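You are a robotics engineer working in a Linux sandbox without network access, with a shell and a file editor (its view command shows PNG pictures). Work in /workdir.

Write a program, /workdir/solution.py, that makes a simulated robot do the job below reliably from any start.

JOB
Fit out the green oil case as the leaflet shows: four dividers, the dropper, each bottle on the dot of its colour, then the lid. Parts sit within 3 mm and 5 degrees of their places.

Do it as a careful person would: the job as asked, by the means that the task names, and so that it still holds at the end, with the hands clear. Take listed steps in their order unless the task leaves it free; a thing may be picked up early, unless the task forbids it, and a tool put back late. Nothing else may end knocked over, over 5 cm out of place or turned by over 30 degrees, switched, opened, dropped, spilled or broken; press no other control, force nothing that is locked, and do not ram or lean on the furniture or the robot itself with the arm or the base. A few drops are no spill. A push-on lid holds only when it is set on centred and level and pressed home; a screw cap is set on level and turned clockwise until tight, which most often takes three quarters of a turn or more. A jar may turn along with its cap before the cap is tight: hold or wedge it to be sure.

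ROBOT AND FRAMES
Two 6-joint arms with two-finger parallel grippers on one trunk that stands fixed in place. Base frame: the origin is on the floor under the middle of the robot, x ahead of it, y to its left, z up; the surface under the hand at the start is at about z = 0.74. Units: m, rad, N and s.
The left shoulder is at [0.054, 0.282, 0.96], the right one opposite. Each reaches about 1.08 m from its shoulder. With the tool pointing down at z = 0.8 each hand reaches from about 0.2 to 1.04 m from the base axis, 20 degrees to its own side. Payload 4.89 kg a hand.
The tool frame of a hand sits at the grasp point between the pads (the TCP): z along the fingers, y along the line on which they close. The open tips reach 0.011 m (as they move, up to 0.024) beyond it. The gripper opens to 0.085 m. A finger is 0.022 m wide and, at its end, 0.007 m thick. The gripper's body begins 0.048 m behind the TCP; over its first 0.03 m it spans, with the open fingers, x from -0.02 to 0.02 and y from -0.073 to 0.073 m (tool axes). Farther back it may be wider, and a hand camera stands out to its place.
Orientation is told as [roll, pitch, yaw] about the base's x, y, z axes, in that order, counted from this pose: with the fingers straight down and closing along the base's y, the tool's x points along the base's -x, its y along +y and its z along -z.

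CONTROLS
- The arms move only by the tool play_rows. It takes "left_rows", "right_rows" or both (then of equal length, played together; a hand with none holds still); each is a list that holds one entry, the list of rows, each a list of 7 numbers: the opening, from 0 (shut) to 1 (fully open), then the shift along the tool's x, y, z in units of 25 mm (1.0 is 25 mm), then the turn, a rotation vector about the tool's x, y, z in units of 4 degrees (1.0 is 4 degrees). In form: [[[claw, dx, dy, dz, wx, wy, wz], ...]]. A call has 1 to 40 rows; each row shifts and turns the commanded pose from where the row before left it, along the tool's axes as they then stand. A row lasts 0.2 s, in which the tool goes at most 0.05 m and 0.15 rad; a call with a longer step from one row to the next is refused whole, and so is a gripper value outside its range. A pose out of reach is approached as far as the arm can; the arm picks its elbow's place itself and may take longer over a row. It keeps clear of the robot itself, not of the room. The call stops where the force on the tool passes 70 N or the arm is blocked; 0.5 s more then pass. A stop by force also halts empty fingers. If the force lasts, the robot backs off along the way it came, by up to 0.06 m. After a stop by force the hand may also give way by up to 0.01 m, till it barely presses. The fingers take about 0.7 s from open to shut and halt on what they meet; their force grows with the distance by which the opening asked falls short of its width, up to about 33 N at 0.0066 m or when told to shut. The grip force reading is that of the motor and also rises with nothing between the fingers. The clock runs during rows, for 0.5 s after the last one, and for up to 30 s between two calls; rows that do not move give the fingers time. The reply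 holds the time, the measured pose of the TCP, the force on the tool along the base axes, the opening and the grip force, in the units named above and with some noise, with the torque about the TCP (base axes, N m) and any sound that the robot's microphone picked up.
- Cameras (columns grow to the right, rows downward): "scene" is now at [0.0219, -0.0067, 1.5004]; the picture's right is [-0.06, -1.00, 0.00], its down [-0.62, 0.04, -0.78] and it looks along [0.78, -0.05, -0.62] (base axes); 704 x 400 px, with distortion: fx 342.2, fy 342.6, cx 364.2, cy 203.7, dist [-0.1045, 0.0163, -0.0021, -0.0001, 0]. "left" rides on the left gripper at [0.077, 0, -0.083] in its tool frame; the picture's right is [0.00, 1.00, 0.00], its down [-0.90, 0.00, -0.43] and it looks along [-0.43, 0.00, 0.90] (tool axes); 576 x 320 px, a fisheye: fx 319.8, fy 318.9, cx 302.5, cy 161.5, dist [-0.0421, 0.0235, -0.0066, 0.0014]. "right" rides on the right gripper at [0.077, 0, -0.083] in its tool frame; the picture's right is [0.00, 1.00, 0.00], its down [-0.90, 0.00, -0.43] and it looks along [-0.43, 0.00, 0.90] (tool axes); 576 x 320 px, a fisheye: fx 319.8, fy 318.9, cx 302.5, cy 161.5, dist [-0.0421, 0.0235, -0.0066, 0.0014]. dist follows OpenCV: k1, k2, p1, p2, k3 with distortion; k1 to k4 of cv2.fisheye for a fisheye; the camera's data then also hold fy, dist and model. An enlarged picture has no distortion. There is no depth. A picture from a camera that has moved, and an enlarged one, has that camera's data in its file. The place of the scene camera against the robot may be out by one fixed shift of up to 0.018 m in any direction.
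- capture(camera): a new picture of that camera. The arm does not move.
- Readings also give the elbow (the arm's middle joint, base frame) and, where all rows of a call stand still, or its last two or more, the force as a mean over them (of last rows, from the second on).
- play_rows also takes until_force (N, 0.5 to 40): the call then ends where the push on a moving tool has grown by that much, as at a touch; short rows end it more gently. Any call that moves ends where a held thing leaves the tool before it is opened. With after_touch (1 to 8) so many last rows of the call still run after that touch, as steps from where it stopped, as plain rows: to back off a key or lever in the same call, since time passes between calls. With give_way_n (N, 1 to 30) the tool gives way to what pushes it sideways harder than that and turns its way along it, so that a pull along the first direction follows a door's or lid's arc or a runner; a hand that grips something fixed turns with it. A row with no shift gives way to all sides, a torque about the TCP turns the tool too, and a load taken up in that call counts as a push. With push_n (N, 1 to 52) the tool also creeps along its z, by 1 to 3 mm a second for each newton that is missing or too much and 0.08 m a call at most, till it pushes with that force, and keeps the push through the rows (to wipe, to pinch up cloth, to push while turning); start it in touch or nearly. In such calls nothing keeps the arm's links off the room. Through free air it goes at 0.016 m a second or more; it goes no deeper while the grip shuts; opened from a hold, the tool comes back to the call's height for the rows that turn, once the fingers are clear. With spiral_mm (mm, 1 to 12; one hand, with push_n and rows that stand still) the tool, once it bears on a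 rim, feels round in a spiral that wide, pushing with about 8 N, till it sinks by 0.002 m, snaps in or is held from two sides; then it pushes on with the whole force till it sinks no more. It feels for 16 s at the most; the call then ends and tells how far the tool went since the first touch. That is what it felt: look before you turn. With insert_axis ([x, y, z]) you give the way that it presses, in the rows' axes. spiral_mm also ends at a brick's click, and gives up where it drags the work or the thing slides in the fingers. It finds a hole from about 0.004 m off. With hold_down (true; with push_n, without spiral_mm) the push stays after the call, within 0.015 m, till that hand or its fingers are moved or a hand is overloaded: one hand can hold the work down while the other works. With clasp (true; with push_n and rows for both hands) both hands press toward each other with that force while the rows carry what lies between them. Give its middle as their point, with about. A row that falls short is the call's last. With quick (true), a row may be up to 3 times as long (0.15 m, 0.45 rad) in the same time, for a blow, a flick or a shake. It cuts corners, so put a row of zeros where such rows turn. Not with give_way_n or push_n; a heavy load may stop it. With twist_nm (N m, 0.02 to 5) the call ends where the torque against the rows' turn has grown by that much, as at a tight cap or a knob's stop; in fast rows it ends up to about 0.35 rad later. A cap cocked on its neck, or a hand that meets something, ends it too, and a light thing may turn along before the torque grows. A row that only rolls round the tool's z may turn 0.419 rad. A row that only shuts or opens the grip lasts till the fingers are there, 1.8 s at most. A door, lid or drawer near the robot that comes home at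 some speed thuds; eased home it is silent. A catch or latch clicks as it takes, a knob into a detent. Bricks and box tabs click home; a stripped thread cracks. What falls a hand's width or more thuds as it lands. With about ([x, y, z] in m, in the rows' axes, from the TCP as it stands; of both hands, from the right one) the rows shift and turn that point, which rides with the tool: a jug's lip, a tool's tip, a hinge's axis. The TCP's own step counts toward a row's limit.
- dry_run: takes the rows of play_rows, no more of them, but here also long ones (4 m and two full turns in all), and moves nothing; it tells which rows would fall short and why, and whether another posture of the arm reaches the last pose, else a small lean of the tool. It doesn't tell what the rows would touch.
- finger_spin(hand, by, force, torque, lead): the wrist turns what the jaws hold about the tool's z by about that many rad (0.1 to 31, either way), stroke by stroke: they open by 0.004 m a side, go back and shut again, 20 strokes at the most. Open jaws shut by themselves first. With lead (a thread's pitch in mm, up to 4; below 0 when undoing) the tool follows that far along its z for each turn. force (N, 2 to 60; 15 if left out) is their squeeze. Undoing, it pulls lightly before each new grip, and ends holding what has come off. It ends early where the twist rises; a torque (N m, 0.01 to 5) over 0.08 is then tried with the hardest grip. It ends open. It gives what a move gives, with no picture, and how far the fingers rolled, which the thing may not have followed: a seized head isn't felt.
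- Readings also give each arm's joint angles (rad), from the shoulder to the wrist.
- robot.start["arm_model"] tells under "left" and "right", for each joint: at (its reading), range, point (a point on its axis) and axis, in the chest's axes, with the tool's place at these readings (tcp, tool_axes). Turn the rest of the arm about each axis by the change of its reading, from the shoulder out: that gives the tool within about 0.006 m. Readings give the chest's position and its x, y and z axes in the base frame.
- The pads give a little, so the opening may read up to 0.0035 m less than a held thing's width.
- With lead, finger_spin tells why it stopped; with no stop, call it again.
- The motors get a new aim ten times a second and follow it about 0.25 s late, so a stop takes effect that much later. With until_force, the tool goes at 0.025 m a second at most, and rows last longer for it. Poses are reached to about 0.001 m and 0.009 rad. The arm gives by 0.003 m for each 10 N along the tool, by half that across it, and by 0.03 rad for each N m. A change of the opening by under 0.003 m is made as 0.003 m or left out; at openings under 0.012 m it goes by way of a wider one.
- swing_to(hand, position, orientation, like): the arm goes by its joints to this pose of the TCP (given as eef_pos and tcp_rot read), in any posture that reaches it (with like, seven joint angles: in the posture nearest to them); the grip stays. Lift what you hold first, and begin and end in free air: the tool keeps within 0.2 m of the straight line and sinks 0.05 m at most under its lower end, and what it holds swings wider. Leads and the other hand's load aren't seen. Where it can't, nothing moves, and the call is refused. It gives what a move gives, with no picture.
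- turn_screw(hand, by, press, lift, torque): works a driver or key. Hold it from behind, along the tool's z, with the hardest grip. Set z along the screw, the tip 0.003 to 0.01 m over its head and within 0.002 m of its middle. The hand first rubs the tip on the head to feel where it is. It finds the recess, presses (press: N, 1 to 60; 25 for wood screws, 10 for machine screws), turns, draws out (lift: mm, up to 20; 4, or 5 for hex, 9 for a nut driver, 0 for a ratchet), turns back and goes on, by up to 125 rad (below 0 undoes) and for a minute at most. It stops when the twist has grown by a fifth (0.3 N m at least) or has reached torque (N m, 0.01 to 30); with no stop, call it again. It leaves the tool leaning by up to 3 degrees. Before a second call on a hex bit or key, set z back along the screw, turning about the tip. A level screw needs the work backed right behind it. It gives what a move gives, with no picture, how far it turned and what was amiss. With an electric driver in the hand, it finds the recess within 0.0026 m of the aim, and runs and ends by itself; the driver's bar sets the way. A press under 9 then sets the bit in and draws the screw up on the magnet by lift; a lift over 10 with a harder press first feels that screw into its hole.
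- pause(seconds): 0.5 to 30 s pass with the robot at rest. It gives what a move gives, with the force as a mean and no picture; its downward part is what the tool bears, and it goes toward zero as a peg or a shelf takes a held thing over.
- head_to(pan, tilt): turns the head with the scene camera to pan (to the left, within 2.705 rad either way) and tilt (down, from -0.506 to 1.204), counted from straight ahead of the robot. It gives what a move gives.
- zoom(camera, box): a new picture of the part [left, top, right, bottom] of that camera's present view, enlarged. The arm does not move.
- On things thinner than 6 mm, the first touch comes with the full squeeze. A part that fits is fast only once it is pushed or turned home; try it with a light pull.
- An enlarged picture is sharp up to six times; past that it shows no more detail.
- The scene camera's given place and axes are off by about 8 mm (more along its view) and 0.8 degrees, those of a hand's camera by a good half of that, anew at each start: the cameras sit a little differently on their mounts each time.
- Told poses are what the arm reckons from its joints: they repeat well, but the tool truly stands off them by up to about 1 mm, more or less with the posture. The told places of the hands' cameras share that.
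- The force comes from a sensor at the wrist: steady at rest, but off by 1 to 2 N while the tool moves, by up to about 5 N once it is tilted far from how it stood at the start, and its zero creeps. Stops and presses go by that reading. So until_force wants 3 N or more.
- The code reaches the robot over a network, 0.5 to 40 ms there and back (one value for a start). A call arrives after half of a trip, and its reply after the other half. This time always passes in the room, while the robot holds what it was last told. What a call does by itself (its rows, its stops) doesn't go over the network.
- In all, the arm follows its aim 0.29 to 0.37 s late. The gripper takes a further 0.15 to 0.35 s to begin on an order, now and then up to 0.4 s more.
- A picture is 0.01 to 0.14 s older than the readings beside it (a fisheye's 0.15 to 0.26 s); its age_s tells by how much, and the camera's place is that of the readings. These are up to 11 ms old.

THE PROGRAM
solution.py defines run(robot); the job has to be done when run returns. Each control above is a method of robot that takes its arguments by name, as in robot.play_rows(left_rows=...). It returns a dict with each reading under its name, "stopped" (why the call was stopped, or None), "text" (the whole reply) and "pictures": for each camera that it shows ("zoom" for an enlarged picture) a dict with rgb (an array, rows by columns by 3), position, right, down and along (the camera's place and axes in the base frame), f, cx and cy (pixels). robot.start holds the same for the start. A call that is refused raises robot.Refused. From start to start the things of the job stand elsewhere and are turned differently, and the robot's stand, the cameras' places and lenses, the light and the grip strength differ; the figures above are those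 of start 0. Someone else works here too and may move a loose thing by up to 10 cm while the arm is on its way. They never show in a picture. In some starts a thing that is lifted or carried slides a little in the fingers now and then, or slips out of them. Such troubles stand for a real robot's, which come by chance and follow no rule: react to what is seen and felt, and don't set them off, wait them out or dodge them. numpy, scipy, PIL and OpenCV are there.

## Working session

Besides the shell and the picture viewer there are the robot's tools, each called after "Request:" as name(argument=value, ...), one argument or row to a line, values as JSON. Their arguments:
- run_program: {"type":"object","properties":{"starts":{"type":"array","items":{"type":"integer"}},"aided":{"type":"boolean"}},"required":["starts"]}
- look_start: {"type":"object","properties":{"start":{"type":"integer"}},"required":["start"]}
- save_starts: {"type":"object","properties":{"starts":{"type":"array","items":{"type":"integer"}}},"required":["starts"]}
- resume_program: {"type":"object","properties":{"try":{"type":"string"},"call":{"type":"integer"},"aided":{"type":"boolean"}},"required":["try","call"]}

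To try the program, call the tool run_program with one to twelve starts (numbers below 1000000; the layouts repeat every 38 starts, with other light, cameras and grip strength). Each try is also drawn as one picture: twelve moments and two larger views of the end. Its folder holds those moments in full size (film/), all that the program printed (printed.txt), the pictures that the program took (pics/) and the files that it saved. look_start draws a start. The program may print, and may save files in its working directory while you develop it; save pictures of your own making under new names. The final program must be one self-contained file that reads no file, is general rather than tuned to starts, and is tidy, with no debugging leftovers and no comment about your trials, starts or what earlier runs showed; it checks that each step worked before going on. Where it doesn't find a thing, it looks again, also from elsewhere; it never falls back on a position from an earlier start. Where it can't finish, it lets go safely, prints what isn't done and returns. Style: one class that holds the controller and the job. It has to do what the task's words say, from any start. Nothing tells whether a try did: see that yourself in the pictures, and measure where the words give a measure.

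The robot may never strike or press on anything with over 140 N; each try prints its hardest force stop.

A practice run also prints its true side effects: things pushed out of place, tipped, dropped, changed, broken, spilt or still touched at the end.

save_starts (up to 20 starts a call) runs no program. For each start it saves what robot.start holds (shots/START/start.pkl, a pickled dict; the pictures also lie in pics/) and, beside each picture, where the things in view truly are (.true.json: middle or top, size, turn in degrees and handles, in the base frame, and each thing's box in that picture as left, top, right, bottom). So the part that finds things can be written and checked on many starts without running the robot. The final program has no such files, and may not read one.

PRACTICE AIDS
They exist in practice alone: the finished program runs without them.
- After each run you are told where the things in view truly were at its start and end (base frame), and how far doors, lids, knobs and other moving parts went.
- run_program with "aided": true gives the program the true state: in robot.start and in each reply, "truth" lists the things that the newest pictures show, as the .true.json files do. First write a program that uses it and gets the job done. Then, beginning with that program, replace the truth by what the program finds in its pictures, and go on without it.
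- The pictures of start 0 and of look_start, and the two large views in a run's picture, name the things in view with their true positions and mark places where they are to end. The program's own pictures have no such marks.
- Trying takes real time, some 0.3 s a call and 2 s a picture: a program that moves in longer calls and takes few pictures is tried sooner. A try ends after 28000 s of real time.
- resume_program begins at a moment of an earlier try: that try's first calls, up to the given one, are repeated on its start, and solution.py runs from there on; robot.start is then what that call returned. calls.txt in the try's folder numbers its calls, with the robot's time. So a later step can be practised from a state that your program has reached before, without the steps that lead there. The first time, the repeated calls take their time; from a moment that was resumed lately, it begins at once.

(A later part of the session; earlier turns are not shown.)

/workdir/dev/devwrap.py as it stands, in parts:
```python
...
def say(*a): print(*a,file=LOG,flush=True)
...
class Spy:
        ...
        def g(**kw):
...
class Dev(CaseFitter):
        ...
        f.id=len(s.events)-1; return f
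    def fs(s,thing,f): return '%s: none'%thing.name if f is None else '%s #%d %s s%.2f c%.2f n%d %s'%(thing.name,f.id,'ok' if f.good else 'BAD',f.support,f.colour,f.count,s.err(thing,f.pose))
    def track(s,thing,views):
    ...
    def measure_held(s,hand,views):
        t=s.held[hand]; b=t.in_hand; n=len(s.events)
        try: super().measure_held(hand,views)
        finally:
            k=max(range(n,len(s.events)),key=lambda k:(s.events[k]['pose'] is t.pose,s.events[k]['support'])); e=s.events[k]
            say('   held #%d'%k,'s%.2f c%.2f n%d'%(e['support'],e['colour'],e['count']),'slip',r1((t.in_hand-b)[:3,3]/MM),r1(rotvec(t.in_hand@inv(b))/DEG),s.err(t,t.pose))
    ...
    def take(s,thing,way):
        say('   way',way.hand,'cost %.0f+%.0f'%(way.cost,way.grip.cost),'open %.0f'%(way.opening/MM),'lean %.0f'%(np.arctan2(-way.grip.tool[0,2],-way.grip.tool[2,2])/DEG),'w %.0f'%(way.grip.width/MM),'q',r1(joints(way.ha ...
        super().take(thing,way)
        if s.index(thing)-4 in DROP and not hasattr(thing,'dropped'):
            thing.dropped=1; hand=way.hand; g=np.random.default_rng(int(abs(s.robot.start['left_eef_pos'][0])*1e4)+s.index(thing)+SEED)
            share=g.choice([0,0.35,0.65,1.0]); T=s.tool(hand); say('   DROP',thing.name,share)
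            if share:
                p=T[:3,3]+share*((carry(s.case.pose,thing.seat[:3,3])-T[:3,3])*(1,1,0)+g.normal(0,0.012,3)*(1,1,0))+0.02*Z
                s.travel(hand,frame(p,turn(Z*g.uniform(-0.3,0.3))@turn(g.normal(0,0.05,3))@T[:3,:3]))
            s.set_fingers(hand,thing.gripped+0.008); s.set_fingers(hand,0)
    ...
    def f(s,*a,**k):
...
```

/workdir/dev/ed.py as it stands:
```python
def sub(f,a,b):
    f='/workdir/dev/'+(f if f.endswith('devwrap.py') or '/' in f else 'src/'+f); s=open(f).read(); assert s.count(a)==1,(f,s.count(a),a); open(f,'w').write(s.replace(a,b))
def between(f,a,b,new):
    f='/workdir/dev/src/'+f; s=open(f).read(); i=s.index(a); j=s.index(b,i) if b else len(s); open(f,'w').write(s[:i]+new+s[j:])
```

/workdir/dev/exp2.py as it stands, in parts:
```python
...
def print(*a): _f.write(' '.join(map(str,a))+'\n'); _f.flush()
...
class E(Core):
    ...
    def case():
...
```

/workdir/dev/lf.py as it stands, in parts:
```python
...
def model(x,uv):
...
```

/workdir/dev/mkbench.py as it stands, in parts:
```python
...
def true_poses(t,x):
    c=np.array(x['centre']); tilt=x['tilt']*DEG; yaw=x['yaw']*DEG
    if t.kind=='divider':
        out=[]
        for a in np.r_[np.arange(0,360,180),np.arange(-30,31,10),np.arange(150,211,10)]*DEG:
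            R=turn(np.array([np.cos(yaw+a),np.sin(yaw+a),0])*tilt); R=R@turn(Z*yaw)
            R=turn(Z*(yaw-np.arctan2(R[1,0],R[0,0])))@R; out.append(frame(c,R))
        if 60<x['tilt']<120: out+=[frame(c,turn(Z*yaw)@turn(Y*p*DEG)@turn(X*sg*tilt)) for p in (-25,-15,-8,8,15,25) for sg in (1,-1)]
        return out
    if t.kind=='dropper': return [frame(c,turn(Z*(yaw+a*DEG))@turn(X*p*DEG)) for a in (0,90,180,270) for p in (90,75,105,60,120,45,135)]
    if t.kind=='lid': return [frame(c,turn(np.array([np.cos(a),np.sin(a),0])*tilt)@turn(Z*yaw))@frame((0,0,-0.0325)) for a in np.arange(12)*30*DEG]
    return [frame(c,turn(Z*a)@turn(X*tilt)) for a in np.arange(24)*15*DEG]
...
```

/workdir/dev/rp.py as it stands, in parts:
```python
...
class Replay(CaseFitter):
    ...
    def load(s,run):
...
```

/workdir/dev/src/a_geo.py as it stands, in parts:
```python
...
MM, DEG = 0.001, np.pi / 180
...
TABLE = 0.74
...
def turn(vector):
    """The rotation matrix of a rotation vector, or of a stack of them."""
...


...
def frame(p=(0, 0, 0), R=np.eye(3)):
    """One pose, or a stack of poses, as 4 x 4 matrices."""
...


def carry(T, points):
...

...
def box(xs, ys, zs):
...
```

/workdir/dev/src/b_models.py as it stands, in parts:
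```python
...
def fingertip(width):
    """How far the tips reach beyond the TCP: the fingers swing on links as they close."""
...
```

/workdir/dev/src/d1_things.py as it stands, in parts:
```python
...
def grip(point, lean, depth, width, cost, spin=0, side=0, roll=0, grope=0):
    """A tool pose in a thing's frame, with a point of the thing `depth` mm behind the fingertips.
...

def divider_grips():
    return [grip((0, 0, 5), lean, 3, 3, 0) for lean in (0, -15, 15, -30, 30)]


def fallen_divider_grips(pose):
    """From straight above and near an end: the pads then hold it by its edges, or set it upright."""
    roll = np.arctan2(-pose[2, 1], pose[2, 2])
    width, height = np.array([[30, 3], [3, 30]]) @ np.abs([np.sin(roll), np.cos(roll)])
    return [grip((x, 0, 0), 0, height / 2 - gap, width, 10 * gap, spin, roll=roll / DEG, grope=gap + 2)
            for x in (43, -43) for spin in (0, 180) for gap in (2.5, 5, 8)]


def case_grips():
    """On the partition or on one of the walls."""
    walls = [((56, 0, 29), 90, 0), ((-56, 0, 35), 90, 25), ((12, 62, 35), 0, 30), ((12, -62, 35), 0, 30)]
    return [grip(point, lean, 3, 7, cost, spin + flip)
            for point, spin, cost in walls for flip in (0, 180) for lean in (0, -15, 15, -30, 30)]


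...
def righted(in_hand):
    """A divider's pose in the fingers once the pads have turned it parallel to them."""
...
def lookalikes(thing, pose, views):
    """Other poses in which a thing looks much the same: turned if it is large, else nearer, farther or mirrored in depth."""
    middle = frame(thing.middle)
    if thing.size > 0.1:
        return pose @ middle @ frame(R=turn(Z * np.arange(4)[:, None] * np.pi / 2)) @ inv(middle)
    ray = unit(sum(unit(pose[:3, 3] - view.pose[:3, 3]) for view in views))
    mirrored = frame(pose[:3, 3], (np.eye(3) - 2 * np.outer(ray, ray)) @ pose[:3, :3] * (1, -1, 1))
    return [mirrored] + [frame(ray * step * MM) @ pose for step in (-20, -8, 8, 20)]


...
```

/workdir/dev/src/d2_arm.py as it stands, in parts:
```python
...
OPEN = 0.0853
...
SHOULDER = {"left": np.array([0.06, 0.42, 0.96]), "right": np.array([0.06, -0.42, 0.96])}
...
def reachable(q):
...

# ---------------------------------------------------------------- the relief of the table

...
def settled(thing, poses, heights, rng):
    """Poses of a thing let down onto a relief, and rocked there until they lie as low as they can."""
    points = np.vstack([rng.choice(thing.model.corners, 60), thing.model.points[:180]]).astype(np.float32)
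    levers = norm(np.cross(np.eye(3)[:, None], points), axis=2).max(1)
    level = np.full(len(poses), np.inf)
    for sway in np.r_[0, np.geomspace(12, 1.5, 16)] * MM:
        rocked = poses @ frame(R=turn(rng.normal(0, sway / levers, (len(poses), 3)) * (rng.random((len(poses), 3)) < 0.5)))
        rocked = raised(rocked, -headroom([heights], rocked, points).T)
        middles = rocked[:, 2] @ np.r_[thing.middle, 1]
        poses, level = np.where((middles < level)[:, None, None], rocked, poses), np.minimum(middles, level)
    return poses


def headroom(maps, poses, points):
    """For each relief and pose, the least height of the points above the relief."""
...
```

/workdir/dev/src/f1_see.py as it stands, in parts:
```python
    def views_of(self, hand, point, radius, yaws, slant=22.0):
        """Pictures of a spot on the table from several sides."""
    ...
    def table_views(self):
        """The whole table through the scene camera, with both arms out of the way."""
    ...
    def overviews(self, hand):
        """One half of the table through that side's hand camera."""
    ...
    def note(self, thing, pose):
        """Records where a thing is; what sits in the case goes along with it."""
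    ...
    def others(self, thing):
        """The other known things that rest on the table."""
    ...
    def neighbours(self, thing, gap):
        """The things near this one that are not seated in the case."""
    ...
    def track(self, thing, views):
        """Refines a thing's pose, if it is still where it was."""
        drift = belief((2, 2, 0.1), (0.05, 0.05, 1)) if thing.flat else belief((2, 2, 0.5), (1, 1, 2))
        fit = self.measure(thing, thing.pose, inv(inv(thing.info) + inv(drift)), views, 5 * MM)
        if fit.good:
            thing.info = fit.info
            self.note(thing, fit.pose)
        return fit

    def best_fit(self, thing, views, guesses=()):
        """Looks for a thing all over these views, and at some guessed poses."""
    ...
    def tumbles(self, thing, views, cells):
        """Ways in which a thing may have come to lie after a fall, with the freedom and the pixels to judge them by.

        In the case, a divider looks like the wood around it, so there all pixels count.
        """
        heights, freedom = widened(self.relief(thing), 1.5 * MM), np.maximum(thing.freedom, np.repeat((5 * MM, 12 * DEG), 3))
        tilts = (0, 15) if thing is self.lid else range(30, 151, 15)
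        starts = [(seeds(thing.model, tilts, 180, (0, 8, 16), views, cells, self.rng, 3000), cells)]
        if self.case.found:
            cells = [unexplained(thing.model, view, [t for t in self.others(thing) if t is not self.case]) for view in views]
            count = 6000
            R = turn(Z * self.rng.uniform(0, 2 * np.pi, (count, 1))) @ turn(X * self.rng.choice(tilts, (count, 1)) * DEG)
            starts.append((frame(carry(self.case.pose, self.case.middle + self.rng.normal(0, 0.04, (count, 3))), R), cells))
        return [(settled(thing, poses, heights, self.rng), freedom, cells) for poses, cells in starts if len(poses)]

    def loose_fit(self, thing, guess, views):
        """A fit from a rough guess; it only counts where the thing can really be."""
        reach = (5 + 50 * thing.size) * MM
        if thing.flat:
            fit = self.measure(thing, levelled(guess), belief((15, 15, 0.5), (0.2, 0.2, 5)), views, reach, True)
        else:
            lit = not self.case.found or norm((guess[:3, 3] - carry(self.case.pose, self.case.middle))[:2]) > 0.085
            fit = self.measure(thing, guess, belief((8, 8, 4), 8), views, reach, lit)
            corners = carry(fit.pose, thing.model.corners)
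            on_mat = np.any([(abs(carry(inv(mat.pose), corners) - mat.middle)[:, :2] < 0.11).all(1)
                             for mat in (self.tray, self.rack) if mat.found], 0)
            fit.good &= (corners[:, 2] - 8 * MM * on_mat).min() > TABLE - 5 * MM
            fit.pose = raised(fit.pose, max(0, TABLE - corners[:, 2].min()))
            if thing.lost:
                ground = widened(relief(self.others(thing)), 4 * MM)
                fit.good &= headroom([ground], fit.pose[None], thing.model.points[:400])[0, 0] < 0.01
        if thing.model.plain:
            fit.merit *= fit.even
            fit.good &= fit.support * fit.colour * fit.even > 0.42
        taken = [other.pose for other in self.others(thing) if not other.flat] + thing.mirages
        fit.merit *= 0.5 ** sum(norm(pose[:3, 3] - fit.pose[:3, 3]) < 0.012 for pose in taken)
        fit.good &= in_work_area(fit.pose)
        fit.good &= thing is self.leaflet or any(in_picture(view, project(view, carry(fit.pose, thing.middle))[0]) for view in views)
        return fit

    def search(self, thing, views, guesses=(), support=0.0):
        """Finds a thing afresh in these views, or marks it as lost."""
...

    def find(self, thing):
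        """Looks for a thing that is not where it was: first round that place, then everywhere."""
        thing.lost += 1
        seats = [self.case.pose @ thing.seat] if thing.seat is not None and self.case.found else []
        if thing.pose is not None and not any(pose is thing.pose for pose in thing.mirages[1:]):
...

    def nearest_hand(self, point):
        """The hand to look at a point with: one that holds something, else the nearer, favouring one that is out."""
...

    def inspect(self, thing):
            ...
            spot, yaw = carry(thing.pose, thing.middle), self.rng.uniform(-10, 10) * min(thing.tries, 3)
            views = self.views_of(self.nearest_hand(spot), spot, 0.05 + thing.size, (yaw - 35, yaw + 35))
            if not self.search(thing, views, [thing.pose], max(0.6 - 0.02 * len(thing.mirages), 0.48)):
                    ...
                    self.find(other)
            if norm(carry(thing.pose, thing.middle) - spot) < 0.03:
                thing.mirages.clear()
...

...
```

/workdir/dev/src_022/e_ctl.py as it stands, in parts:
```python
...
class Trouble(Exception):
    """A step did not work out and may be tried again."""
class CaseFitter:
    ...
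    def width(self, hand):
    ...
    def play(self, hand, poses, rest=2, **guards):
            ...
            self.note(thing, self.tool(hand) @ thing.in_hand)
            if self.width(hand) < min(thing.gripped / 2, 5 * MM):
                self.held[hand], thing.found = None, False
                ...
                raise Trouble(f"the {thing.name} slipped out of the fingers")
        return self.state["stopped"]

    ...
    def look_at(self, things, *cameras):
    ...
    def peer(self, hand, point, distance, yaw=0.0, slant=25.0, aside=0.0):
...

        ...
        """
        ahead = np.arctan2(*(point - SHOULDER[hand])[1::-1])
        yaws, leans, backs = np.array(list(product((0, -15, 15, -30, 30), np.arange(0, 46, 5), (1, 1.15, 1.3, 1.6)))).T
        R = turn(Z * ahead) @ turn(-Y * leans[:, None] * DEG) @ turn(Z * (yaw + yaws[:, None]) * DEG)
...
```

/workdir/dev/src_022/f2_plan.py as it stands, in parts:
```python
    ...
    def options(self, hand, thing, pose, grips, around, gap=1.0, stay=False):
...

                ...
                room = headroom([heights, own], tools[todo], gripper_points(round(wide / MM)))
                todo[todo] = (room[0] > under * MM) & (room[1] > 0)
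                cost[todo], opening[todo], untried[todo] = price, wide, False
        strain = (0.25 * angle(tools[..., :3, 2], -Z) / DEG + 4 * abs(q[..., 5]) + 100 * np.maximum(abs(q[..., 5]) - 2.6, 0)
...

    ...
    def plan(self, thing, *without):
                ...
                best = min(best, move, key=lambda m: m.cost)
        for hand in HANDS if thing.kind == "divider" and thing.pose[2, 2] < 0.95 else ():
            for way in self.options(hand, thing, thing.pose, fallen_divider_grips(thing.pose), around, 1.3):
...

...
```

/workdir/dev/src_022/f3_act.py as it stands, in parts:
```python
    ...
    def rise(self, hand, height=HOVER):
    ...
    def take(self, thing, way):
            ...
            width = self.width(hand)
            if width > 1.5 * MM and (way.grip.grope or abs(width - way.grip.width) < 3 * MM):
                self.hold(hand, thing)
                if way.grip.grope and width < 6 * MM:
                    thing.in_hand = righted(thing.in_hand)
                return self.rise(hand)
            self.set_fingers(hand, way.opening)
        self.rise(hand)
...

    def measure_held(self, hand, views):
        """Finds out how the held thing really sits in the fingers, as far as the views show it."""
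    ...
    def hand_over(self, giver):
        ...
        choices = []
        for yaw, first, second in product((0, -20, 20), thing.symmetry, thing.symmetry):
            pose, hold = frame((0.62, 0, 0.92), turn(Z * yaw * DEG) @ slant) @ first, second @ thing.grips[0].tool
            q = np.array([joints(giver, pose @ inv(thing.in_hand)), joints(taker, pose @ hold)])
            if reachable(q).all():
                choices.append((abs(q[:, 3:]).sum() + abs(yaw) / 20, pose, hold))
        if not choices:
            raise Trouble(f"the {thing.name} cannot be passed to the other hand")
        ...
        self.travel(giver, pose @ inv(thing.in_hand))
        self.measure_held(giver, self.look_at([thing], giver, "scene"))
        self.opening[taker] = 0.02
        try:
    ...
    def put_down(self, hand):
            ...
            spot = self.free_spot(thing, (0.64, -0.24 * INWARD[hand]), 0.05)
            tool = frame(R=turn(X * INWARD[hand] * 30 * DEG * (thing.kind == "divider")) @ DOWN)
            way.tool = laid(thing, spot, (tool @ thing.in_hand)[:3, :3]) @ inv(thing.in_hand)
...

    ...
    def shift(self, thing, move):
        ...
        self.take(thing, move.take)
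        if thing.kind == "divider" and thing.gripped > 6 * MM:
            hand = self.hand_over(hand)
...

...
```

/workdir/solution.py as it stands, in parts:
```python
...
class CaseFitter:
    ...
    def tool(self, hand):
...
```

View /workdir/view/a.png

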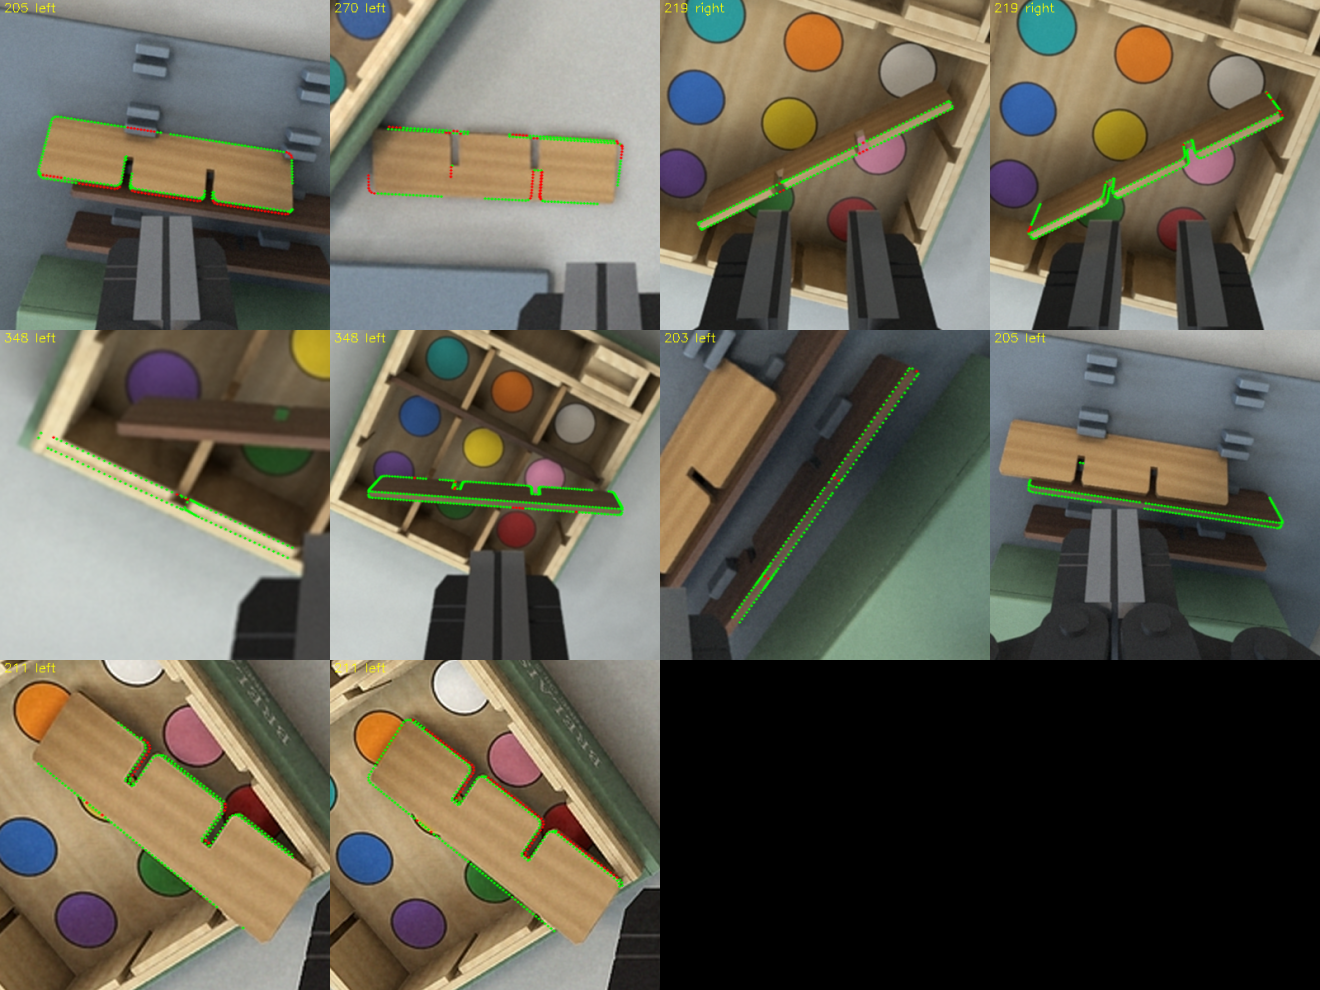

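```bash
cd /workdir/dev; cat > moves.py <<'E'
"""moves.py RUN [mm] : when did things move, by the truth in the saved views"""
import sys,pickle,glob,numpy as np
d=sorted(glob.glob('/workdir/runs/*'+sys.argv[1]))[-1]; saved=pickle.load(open(d+'/log.pkl','rb'))[0]; lim=float(sys.argv[2]) if len(sys.argv)>2 else 8
last={}; seen={}
for v in saved:
    for t in v['truth']:
        n=t['name']
        if 'divider' in n: continue
        c=np.array(t['centre'])
        if n in last and np.linalg.norm(c-last[n][0])>lim/1000: print(v['id'],n,np.round(last[n][0],3),'->',np.round(c,3),'yaw',last[n][1],t['yaw'],'tilt',t['tilt'])
        if n not in last or np.linalg.norm(c-last[n][0])>lim/1000: last[n]=(c,t['yaw'])
E
./py moves.py 022_start13 | head -24; grep -nE "^ *\[(1[89]|2[0-9])[0-9] " ../runs/022_start13/log.txt | grep -E "take|leave|push|hand_over|seat" | cut -c1-70 | head -14
```

```text
65 case [ 0.847 -0.013  0.764] -> [0.598 0.036 0.764] yaw -10.0 -20.0 tilt 0
203 lid [0.872 0.264 0.78 ] -> [0.887 0.247 0.78 ] yaw -100.0 -94.0 tilt 0
224 lid [0.887 0.247 0.78 ] -> [0.588 0.441 0.772] yaw -94.0 -60.0 tilt 0
255 case [0.598 0.036 0.764] -> [0.553 0.004 0.764] yaw -20.0 -36.0 tilt 0
255 dropper [ 0.758 -0.33   0.756] -> [ 0.762 -0.36   0.756] yaw 160.0 167.0 tilt 3
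255 purple bottle [ 0.815 -0.305  0.777] -> [ 0.814 -0.328  0.777] yaw -115.0 -108.0 tilt 0
255 blue bottle [ 0.7   -0.103  0.753] -> [ 0.557 -0.143  0.753] yaw 178.0 13.0 tilt 90
255 orange bottle [ 0.815 -0.185  0.777] -> [ 0.798 -0.209  0.777] yaw -100.0 -93.0 tilt 0
255 red bottle [ 0.655 -0.27   0.752] -> [ 0.646 -0.273  0.752] yaw -89.0 -83.0 tilt 90
255 pink bottle [ 0.928 -0.168  0.777] -> [ 0.908 -0.178  0.777] yaw 61.0 69.0 tilt 0
255 white bottle [ 0.9   -0.377  0.777] -> [ 0.907 -0.389  0.777] yaw -34.0 -26.0 tilt 0
258 blue bottle [ 0.557 -0.143  0.753] -> [ 0.545 -0.146  0.753] yaw 13.0 13.0 tilt 90
319 case [0.553 0.004 0.764] -> [0.545 0.006 0.764] yaw -36.0 -34.0 tilt 0
149: [187 t427 cpu92] push pale divider
160: [195 t450 cpu96] push pale divider
181: [209 t493 cpu103] take lid 
185: [218 t509 cpu104] leave left 
202: [230 t535 cpu108] take dark divider 
215: [244 t561 cpu111] take pale divider 
220: [253 t580 cpu111] hand_over left
225: [265 t601 cpu113] leave left 
```

```bash
cd /workdir/dev; cat > e1.py <<'E'
from ed import *
between('d1_things.py','def divider_grips','def case_grips','''def divider_grips():
    return [grip((x, 0, 5), lean, 3, 3, abs(x)) for x, lean in ((0, 0), (38, 0), (-38, 0), (0, -15), (0, 15), (0, -30), (0, 30))]


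def fallen_divider_grips(pose):
    """From straight above: by both its edges, or, if it only leans, by the upper one so that the pads set it upright."""
    roll = np.arctan2(-pose[2, 1], pose[2, 2])
    across, up = np.abs([np.sin(roll), np.cos(roll)])
    if up > 0.65:
        return [grip((x, 0, 10 * np.sign(np.cos(roll))), 0, depth, 3 + 12 * across, abs(x) + 20 * (depth < 7), spin, roll=roll / DEG)
                for x in (0, 38, -38) for spin in (0, 180) for depth in (7, 3)]
    return [grip((x, 0, 0), 0, 15 * up + 1.5 * across - gap, 30 * across + 3 * up, 10 * gap + abs(abs(x) - 40), spin,
                 roll=roll / DEG, grope=gap + 2) for x in (0, 26, -26, 40, -40, 52, -52) for spin in (0, 180) for gap in (2.5, 4.5)]


''')
sub('d1_things.py','''    return [mirrored] + [frame''','''    return [mirrored, pose @ frame(R=turn(X * np.pi))] + [frame''')
sub('d1_things.py','''turned if it is large, else nearer, farther or mirrored in depth."""''','''turned if it is large, else upside down or at another depth."""''')
sub('d2_arm.py','''# ---------------------------------------------------------------- the relief''','''def gap_points(width):
    """Points between the open fingertips, where nothing but the thing itself may be."""
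    return box((-0.011, 0, 0.011), np.linspace(-width / 2, width / 2, 15), (fingertip(width),)).astype(np.float32)


# ---------------------------------------------------------------- the relief''')
sub('f2_plan.py','''                todo[todo] = (room[0] > under * MM) & (room[1] > 0)
''','''                room[0] = np.minimum(room[0], headroom([heights], tools[todo], gap_points(wide))[0])
                todo[todo] = (room[0] > under * MM) & (room[1] > 0)
''')
sub('d2_arm.py','''    level = np.full(len(poses), np.inf)
''','''    levers = levers / (rng.random((len(poses), 1)) < 0.75)
    level = np.full(len(poses), np.inf)
'''.replace('''    levers = levers / (rng.random((len(poses), 1)) < 0.75)
''','''    levers = levers * rng.choice((1, 1, 1, 20), (len(poses), 1))
'''))
sub('d2_arm.py','and rocked there until they lie as low as they can.','most of them rocked there until they lie as low as they can.')
sub('d2_arm.py','rng.normal(0, sway / levers, (len(poses), 3)) * (rng.random((len(poses), 3)) < 0.5)','rng.normal(0, sway / levers) * (rng.random(levers.shape) < 0.5)')
sub('f1_see.py','else range(30, 151, 15)','else range(0, 181, 15)')
between('e_ctl.py','            if self.width(hand) < min(thing.gripped','        return self.state["stopped"]','''            if self.width(hand) < (1.5 * MM if thing.model.plain else min(thing.gripped / 2, 5 * MM)):
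                self.held[hand], thing.found = None, False
                thing.lost += 1
                raise Trouble(f"the {thing.name} slipped out of the fingers")
            if thing.model.plain and self.width(hand) < 6 * MM < thing.gripped:
                thing.in_hand, thing.gripped = righted(thing.in_hand), self.width(hand)
                thing.lost += 1
                raise Trouble(f"the {thing.name} turned in the fingers")
''')
sub('e_ctl.py','''        ahead = np.arctan2(*(point - SHOULDER[hand])[1::-1])
''','''        if self.held[hand] is None:
            self.opening[hand] = OPEN
        ahead = np.arctan2(*(point - SHOULDER[hand])[1::-1])
''')
sub('f3_act.py','''            if width > 1.5 * MM and (way.grip.grope or abs(width - way.grip.width) < 3 * MM):
                self.hold(hand, thing)
                if way.grip.grope and width < 6 * MM:
                    thing.in_hand = righted(thing.in_hand)
                return self.rise(hand)
''','''            by_faces = thing.model.plain and not way.grip.grope
            if width > 1.5 * MM and (way.grip.grope or abs(width - (3 * MM if by_faces else way.grip.width)) < 3 * MM):
                self.hold(hand, thing)
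                if by_faces:
                    thing.in_hand = righted(thing.in_hand)
                elif thing.model.plain:
                    thing.gripped = max(width, 7 * MM)
                return self.rise(hand)
''')
sub('f3_act.py','''        if fit.good:
            thing.in_hand = inv(tool) @ fit.pose
            self.note(thing, fit.pose)
''','''        if fit.good:
            thing.in_hand = inv(tool) @ fit.pose
            self.note(thing, fit.pose)
        return fit.good
''')
sub('f3_act.py','''        for yaw, first, second in product((0, -20, 20), thing.symmetry, thing.symmetry):
            pose, hold = frame((0.62, 0, 0.92), turn(Z * yaw * DEG) @ slant) @ first, second @ thing.grips[0].tool
''','''        for yaw, first, second, way in product((0, -20, 20), thing.symmetry, thing.symmetry, thing.grips[:3]):
            pose, hold = frame((0.62, 0, 0.92), turn(Z * yaw * DEG) @ slant) @ first, second @ way.tool
''')
sub('f3_act.py','''            if reachable(q).all():
                choices.append((abs(q[:, 3:]).sum() + abs(yaw) / 20, pose, hold))
''','''            if reachable(q).all() and abs(hold - inv(thing.in_hand))[0, 3] > 0.024:
                choices.append((abs(q[:, 3:]).sum() + abs(yaw) / 20 + 100 * abs(hold[0, 3]), pose, hold))
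''')
sub('f3_act.py','''        self.measure_held(giver, self.look_at([thing], giver, "scene"))
        self.opening''','''        if not self.measure_held(giver, self.look_at([thing], giver, "scene")):
            raise Trouble(f"the {thing.name} is not in the fingers as it should be")
        self.opening''')
sub('f3_act.py','if thing.kind == "divider" and thing.gripped > 6 * MM','if thing.model.plain and thing.gripped > 6 * MM')
sub('f3_act.py','(thing.kind == "divider")','thing.model.plain')
sub('f2_plan.py','thing.kind == "divider" and thing.pose','thing.model.plain and thing.pose')
sub('devwrap.py','        try: super().measure_held(hand,views)','        try: return super().measure_held(hand,views)')
between('f1_see.py','    def find(self','    def nearest_hand','''    def follow(self, things, views):
        """Keeps up with those of these things that the views show, and looks there for any that has moved."""
        for thing, fit in [(thing, self.track(thing, views)) for thing in things]:
            if fit.count > 100 and not fit.good:
                fit = self.best_fit(thing, views, [thing.pose])
                if fit is not None and fit.support > 0.6:
                    thing.info = fit.info
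                    self.note(thing, fit.pose)
                elif thing.grips:
                    thing.found = False

    def find(self, thing):
        """Looks for a thing that is not where it was: first round that place, then everywhere."""
        thing.lost += 1
        views = []
        for stage in range(3):
            if stage == 0 and thing.pose is not None and not any(pose is thing.pose for pose in thing.mirages[1:]):
                spot = np.r_[thing.pose[:2, 3], TABLE + 0.02]
                views = self.views_of(self.nearest_hand(spot), spot, 0.12 + thing.size, (-30, 30), 15)
            elif stage:
                views = self.table_views() if stage == 1 else views + self.overviews("left") + self.overviews("right")
            if views:
                self.follow([other for other in self.others(thing) if other.size > 0.1], views)
                seats = [self.case.pose @ thing.seat] if thing.seat is not None and self.case.found else []
                if self.search(thing, views, seats, (0.55, 0.6 + len(thing.mirages[1:]), 0)[stage]):
                    return
        raise Trouble(f"the {thing.name} is nowhere to be seen")

''')
between('f1_see.py','            views = self.views_of(self.nearest_hand(spot), spot, 0.05 + thing.size','            if norm(carry(thing.pose, thing.middle) - spot) < 0.03','''            yaws = (-65, 0, 65) if thing.lost else (-35, 35)
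            views = self.views_of(self.nearest_hand(spot), spot, 0.05 + thing.size, np.add(yaws, yaw))
            near = self.neighbours(thing, 0.03)
            self.follow([other for other in near if other.size > 0.1], views)
            if not self.search(thing, views, [thing.pose], max(0.6 - 0.02 * len(thing.mirages), 0.48)):
                thing.mirages.append(thing.pose)
                continue
            self.follow([other for other in near if other.size <= 0.1], views)
            for other in near:
                if not other.found:
                    self.find(other)
''')
E
./py e1.py; grep -n "kind" src/*.py; ./py - <<'E'
from rp import *
s=Replay()
print([(t.name,round(t.size,3)) for t in s.things[:10]+[s.lid]])
E
```

```text
src/a_geo.py:148:        alike = [other for (kind, _), other in zip(parts, solids) if kind == material]
src/d1_things.py:69:    return SimpleNamespace(name=name, kind=name.split()[-1], model=model, tilts=tilts, swing=swing, grips=grips, seat=seat,
[('leaflet', np.float64(0.26)), ('case', np.float64(0.107)), ('tray', np.float64(0.177)), ('rack', np.float64(0.176)), ('pale divider', np.float64(0.057)), ('pale divider', np.float64(0.057)), ('dark divider', np.float64(0.063)), ('dark divider', np.float64(0.063)), ('dropper', np.float64(0.047)), ('teal bottle', np.float64(0.035)), ('lid', np.float64(0.109))]
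```

```bash
cd /workdir/dev; cat > e1.py <<'E'
from ed import *
between('f1_see.py','    def follow(self','    def nearest_hand','''    def follow(self, things, views):
        """Keeps up with those of these things that the views show; returns the ones that have gone."""
        gone = []
        for thing, fit in [(thing, self.track(thing, views)) for thing in things]:
            if fit.count > 100 and not fit.good and not self.search(thing, views, [thing.pose], 0.6):
                thing.found = True
                gone.append(thing)
        return gone

    def sweeps(self, thing):
        """Ever wider looks for a lost thing, each with the support that a find in it needs."""
        if thing.pose is not None and not any(pose is thing.pose for pose in thing.mirages[1:]):
            spot = np.r_[thing.pose[:2, 3], TABLE + 0.02]
            yield self.views_of(self.nearest_hand(spot), spot, 0.12 + thing.size, (-40, 40), 15), 0.55
        views = self.table_views()
        if len(thing.mirages) < 2:
            yield views, 0.6
        yield views + self.overviews("left") + self.overviews("right"), 0.0

    def find(self, thing):
        """Looks for a thing that is not where it was: first round that place, then everywhere."""
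        thing.lost += 1
        for views, support in self.sweeps(thing):
            self.follow([other for other in self.others(thing) if other.size > 0.1], views)
            seats = [self.case.pose @ thing.seat] if thing.seat is not None and self.case.found else []
            if self.search(thing, views, seats, support):
                return
        raise Trouble(f"the {thing.name} is nowhere to be seen")

''')
between('f1_see.py','            near = self.neighbours(thing, 0.03)\n            self.follow','            if norm(carry(thing.pose, thing.middle) - spot) < 0.03','''            if not self.search(thing, views, [thing.pose], max(0.6 - 0.02 * len(thing.mirages), 0.48)):
                thing.mirages.append(thing.pose)
                continue
            for other in self.follow(self.neighbours(thing, 0.03), views):
                if other.grips:
                    self.find(other)
''')
sub('d1_things.py','name=name, kind=name.split()[-1], ','name=name, ')
E
./py e1.py; sed -i "s/t\.kind=='divider'/t.model.plain/g; s/t\.kind==/t.name==/g" mkbench.py; grep -n "kind" *.py | head -5; cd ..; grep -hE "track (tray|rack|leaflet|case|lid)" runs/017*/log.txt runs/022*/log.txt | awk '{n=substr($7,2)+0; if(n>100) c[$2" "$4]++} END{for(k in c) print k,c[k]}' | sort; grep -E "track (tray|rack|leaflet).*BAD" runs/017*/log.txt | awk '{n=substr($8,2)+0; if(n>100) print}' | cut -c1-100 | head -12
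```

```text
e1.py:39:sub('d1_things.py','name=name, kind=name.split()[-1], ','name=name, ')
held.py:1:"""held.py build | eval [kind]: re-runs measure_held on logged views"""
held.py:24:    R=levelled(pose)[:3,:3] if t.kind=='divider' else s.tool(s.hand)[:3,:3]@np.eye(3) if False else levelled(s.case.pose)[:3,:3]
held.py:25:    if t.kind=='divider': R=levelled(pose)[:3,:3]
prof3.py:2:kind=sys.argv[1]
case BAD 1
case ok 294
leaflet ok 17
lid BAD 1
lid ok 37
rack BAD 5
rack ok 88
tray ok 60
```

```bash
cd /workdir/dev; cat cfg.sh build.sh; cat > e1.py <<'E'
from ed import *
sub('devwrap.py',"""            share=g.choice([0,0.35,0.65,1.0]); T=s.tool(hand); say(""","""            if g.random()>(CHANCE[0] if thing.model.plain else CHANCE[1]): return
            share=g.choice([0,0.35,0.65,1.0]); T=s.tool(hand); say(""")
sub('devwrap.py',"UPTO=99\n","UPTO=99\nCHANCE=(1,1)\n")
sub('devwrap.py',"'%s #%d %s s%.2f c%.2f n%d %s'%(thing.name,f.id,'ok' if f.good else 'BAD',f.support,f.colour,f.count,","'%s #%d %s s%.2f c%.2f n%d%s %s'%(thing.name,f.id,'ok' if f.good else 'BAD',f.support,f.colour,f.count,' e%.2f'%f.even*thing.model.plain,")
E
./py e1.py; cd ..; dev/build.sh; cd dev; ./cfg.sh 'DROP=tuple(range(15))' 'CHANCE=(0.6,0.4)' 'LIMIT=1700' 'SEED=1'; tail -32 ../solution.py | head -8; python3 -m pyflakes ../solution.py 2>/dev/null | head
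```

```text
#!/bin/bash
# cfg.sh 'DROP=(0,1)' 'UPTO=5' : overrides in the built dev solution
for a in "$@"; do k=${a%%=*}; sed -i "s/^$k=.*/$a/" /workdir/solution.py; done; grep -E '^(LIMIT|DROP|UPTO|SEED)=' /workdir/solution.py | tr '\n' ' '
#!/bin/bash
cd /workdir/dev; if [ "$1" = final ]; then cat src/[a-g]*.py > ../solution.py; else cat src/[a-f]*.py devwrap.py > ../solution.py; fi; cd ..; python3 -c "import solution" ; python3 -m pyflakes solution.py 2>/dev/null | head; rm -rf log.txt __pycache__; wc -l solution.py
1951 solution.py
LIMIT=1700 DROP=tuple(range(15)) UPTO=99 SEED=1     setattr(Dev,name,f)
for n in 'survey calibrate_hand calibrate_scene bring_case install inspect find plan take leave seat audit obstacle push hand_over put_down'.split():
    if hasattr(Dev,n): traced(n)
RESUME=None
LIMIT=1700
DROP=tuple(range(15))
UPTO=99
CHANCE=(0.6,0.4)
```

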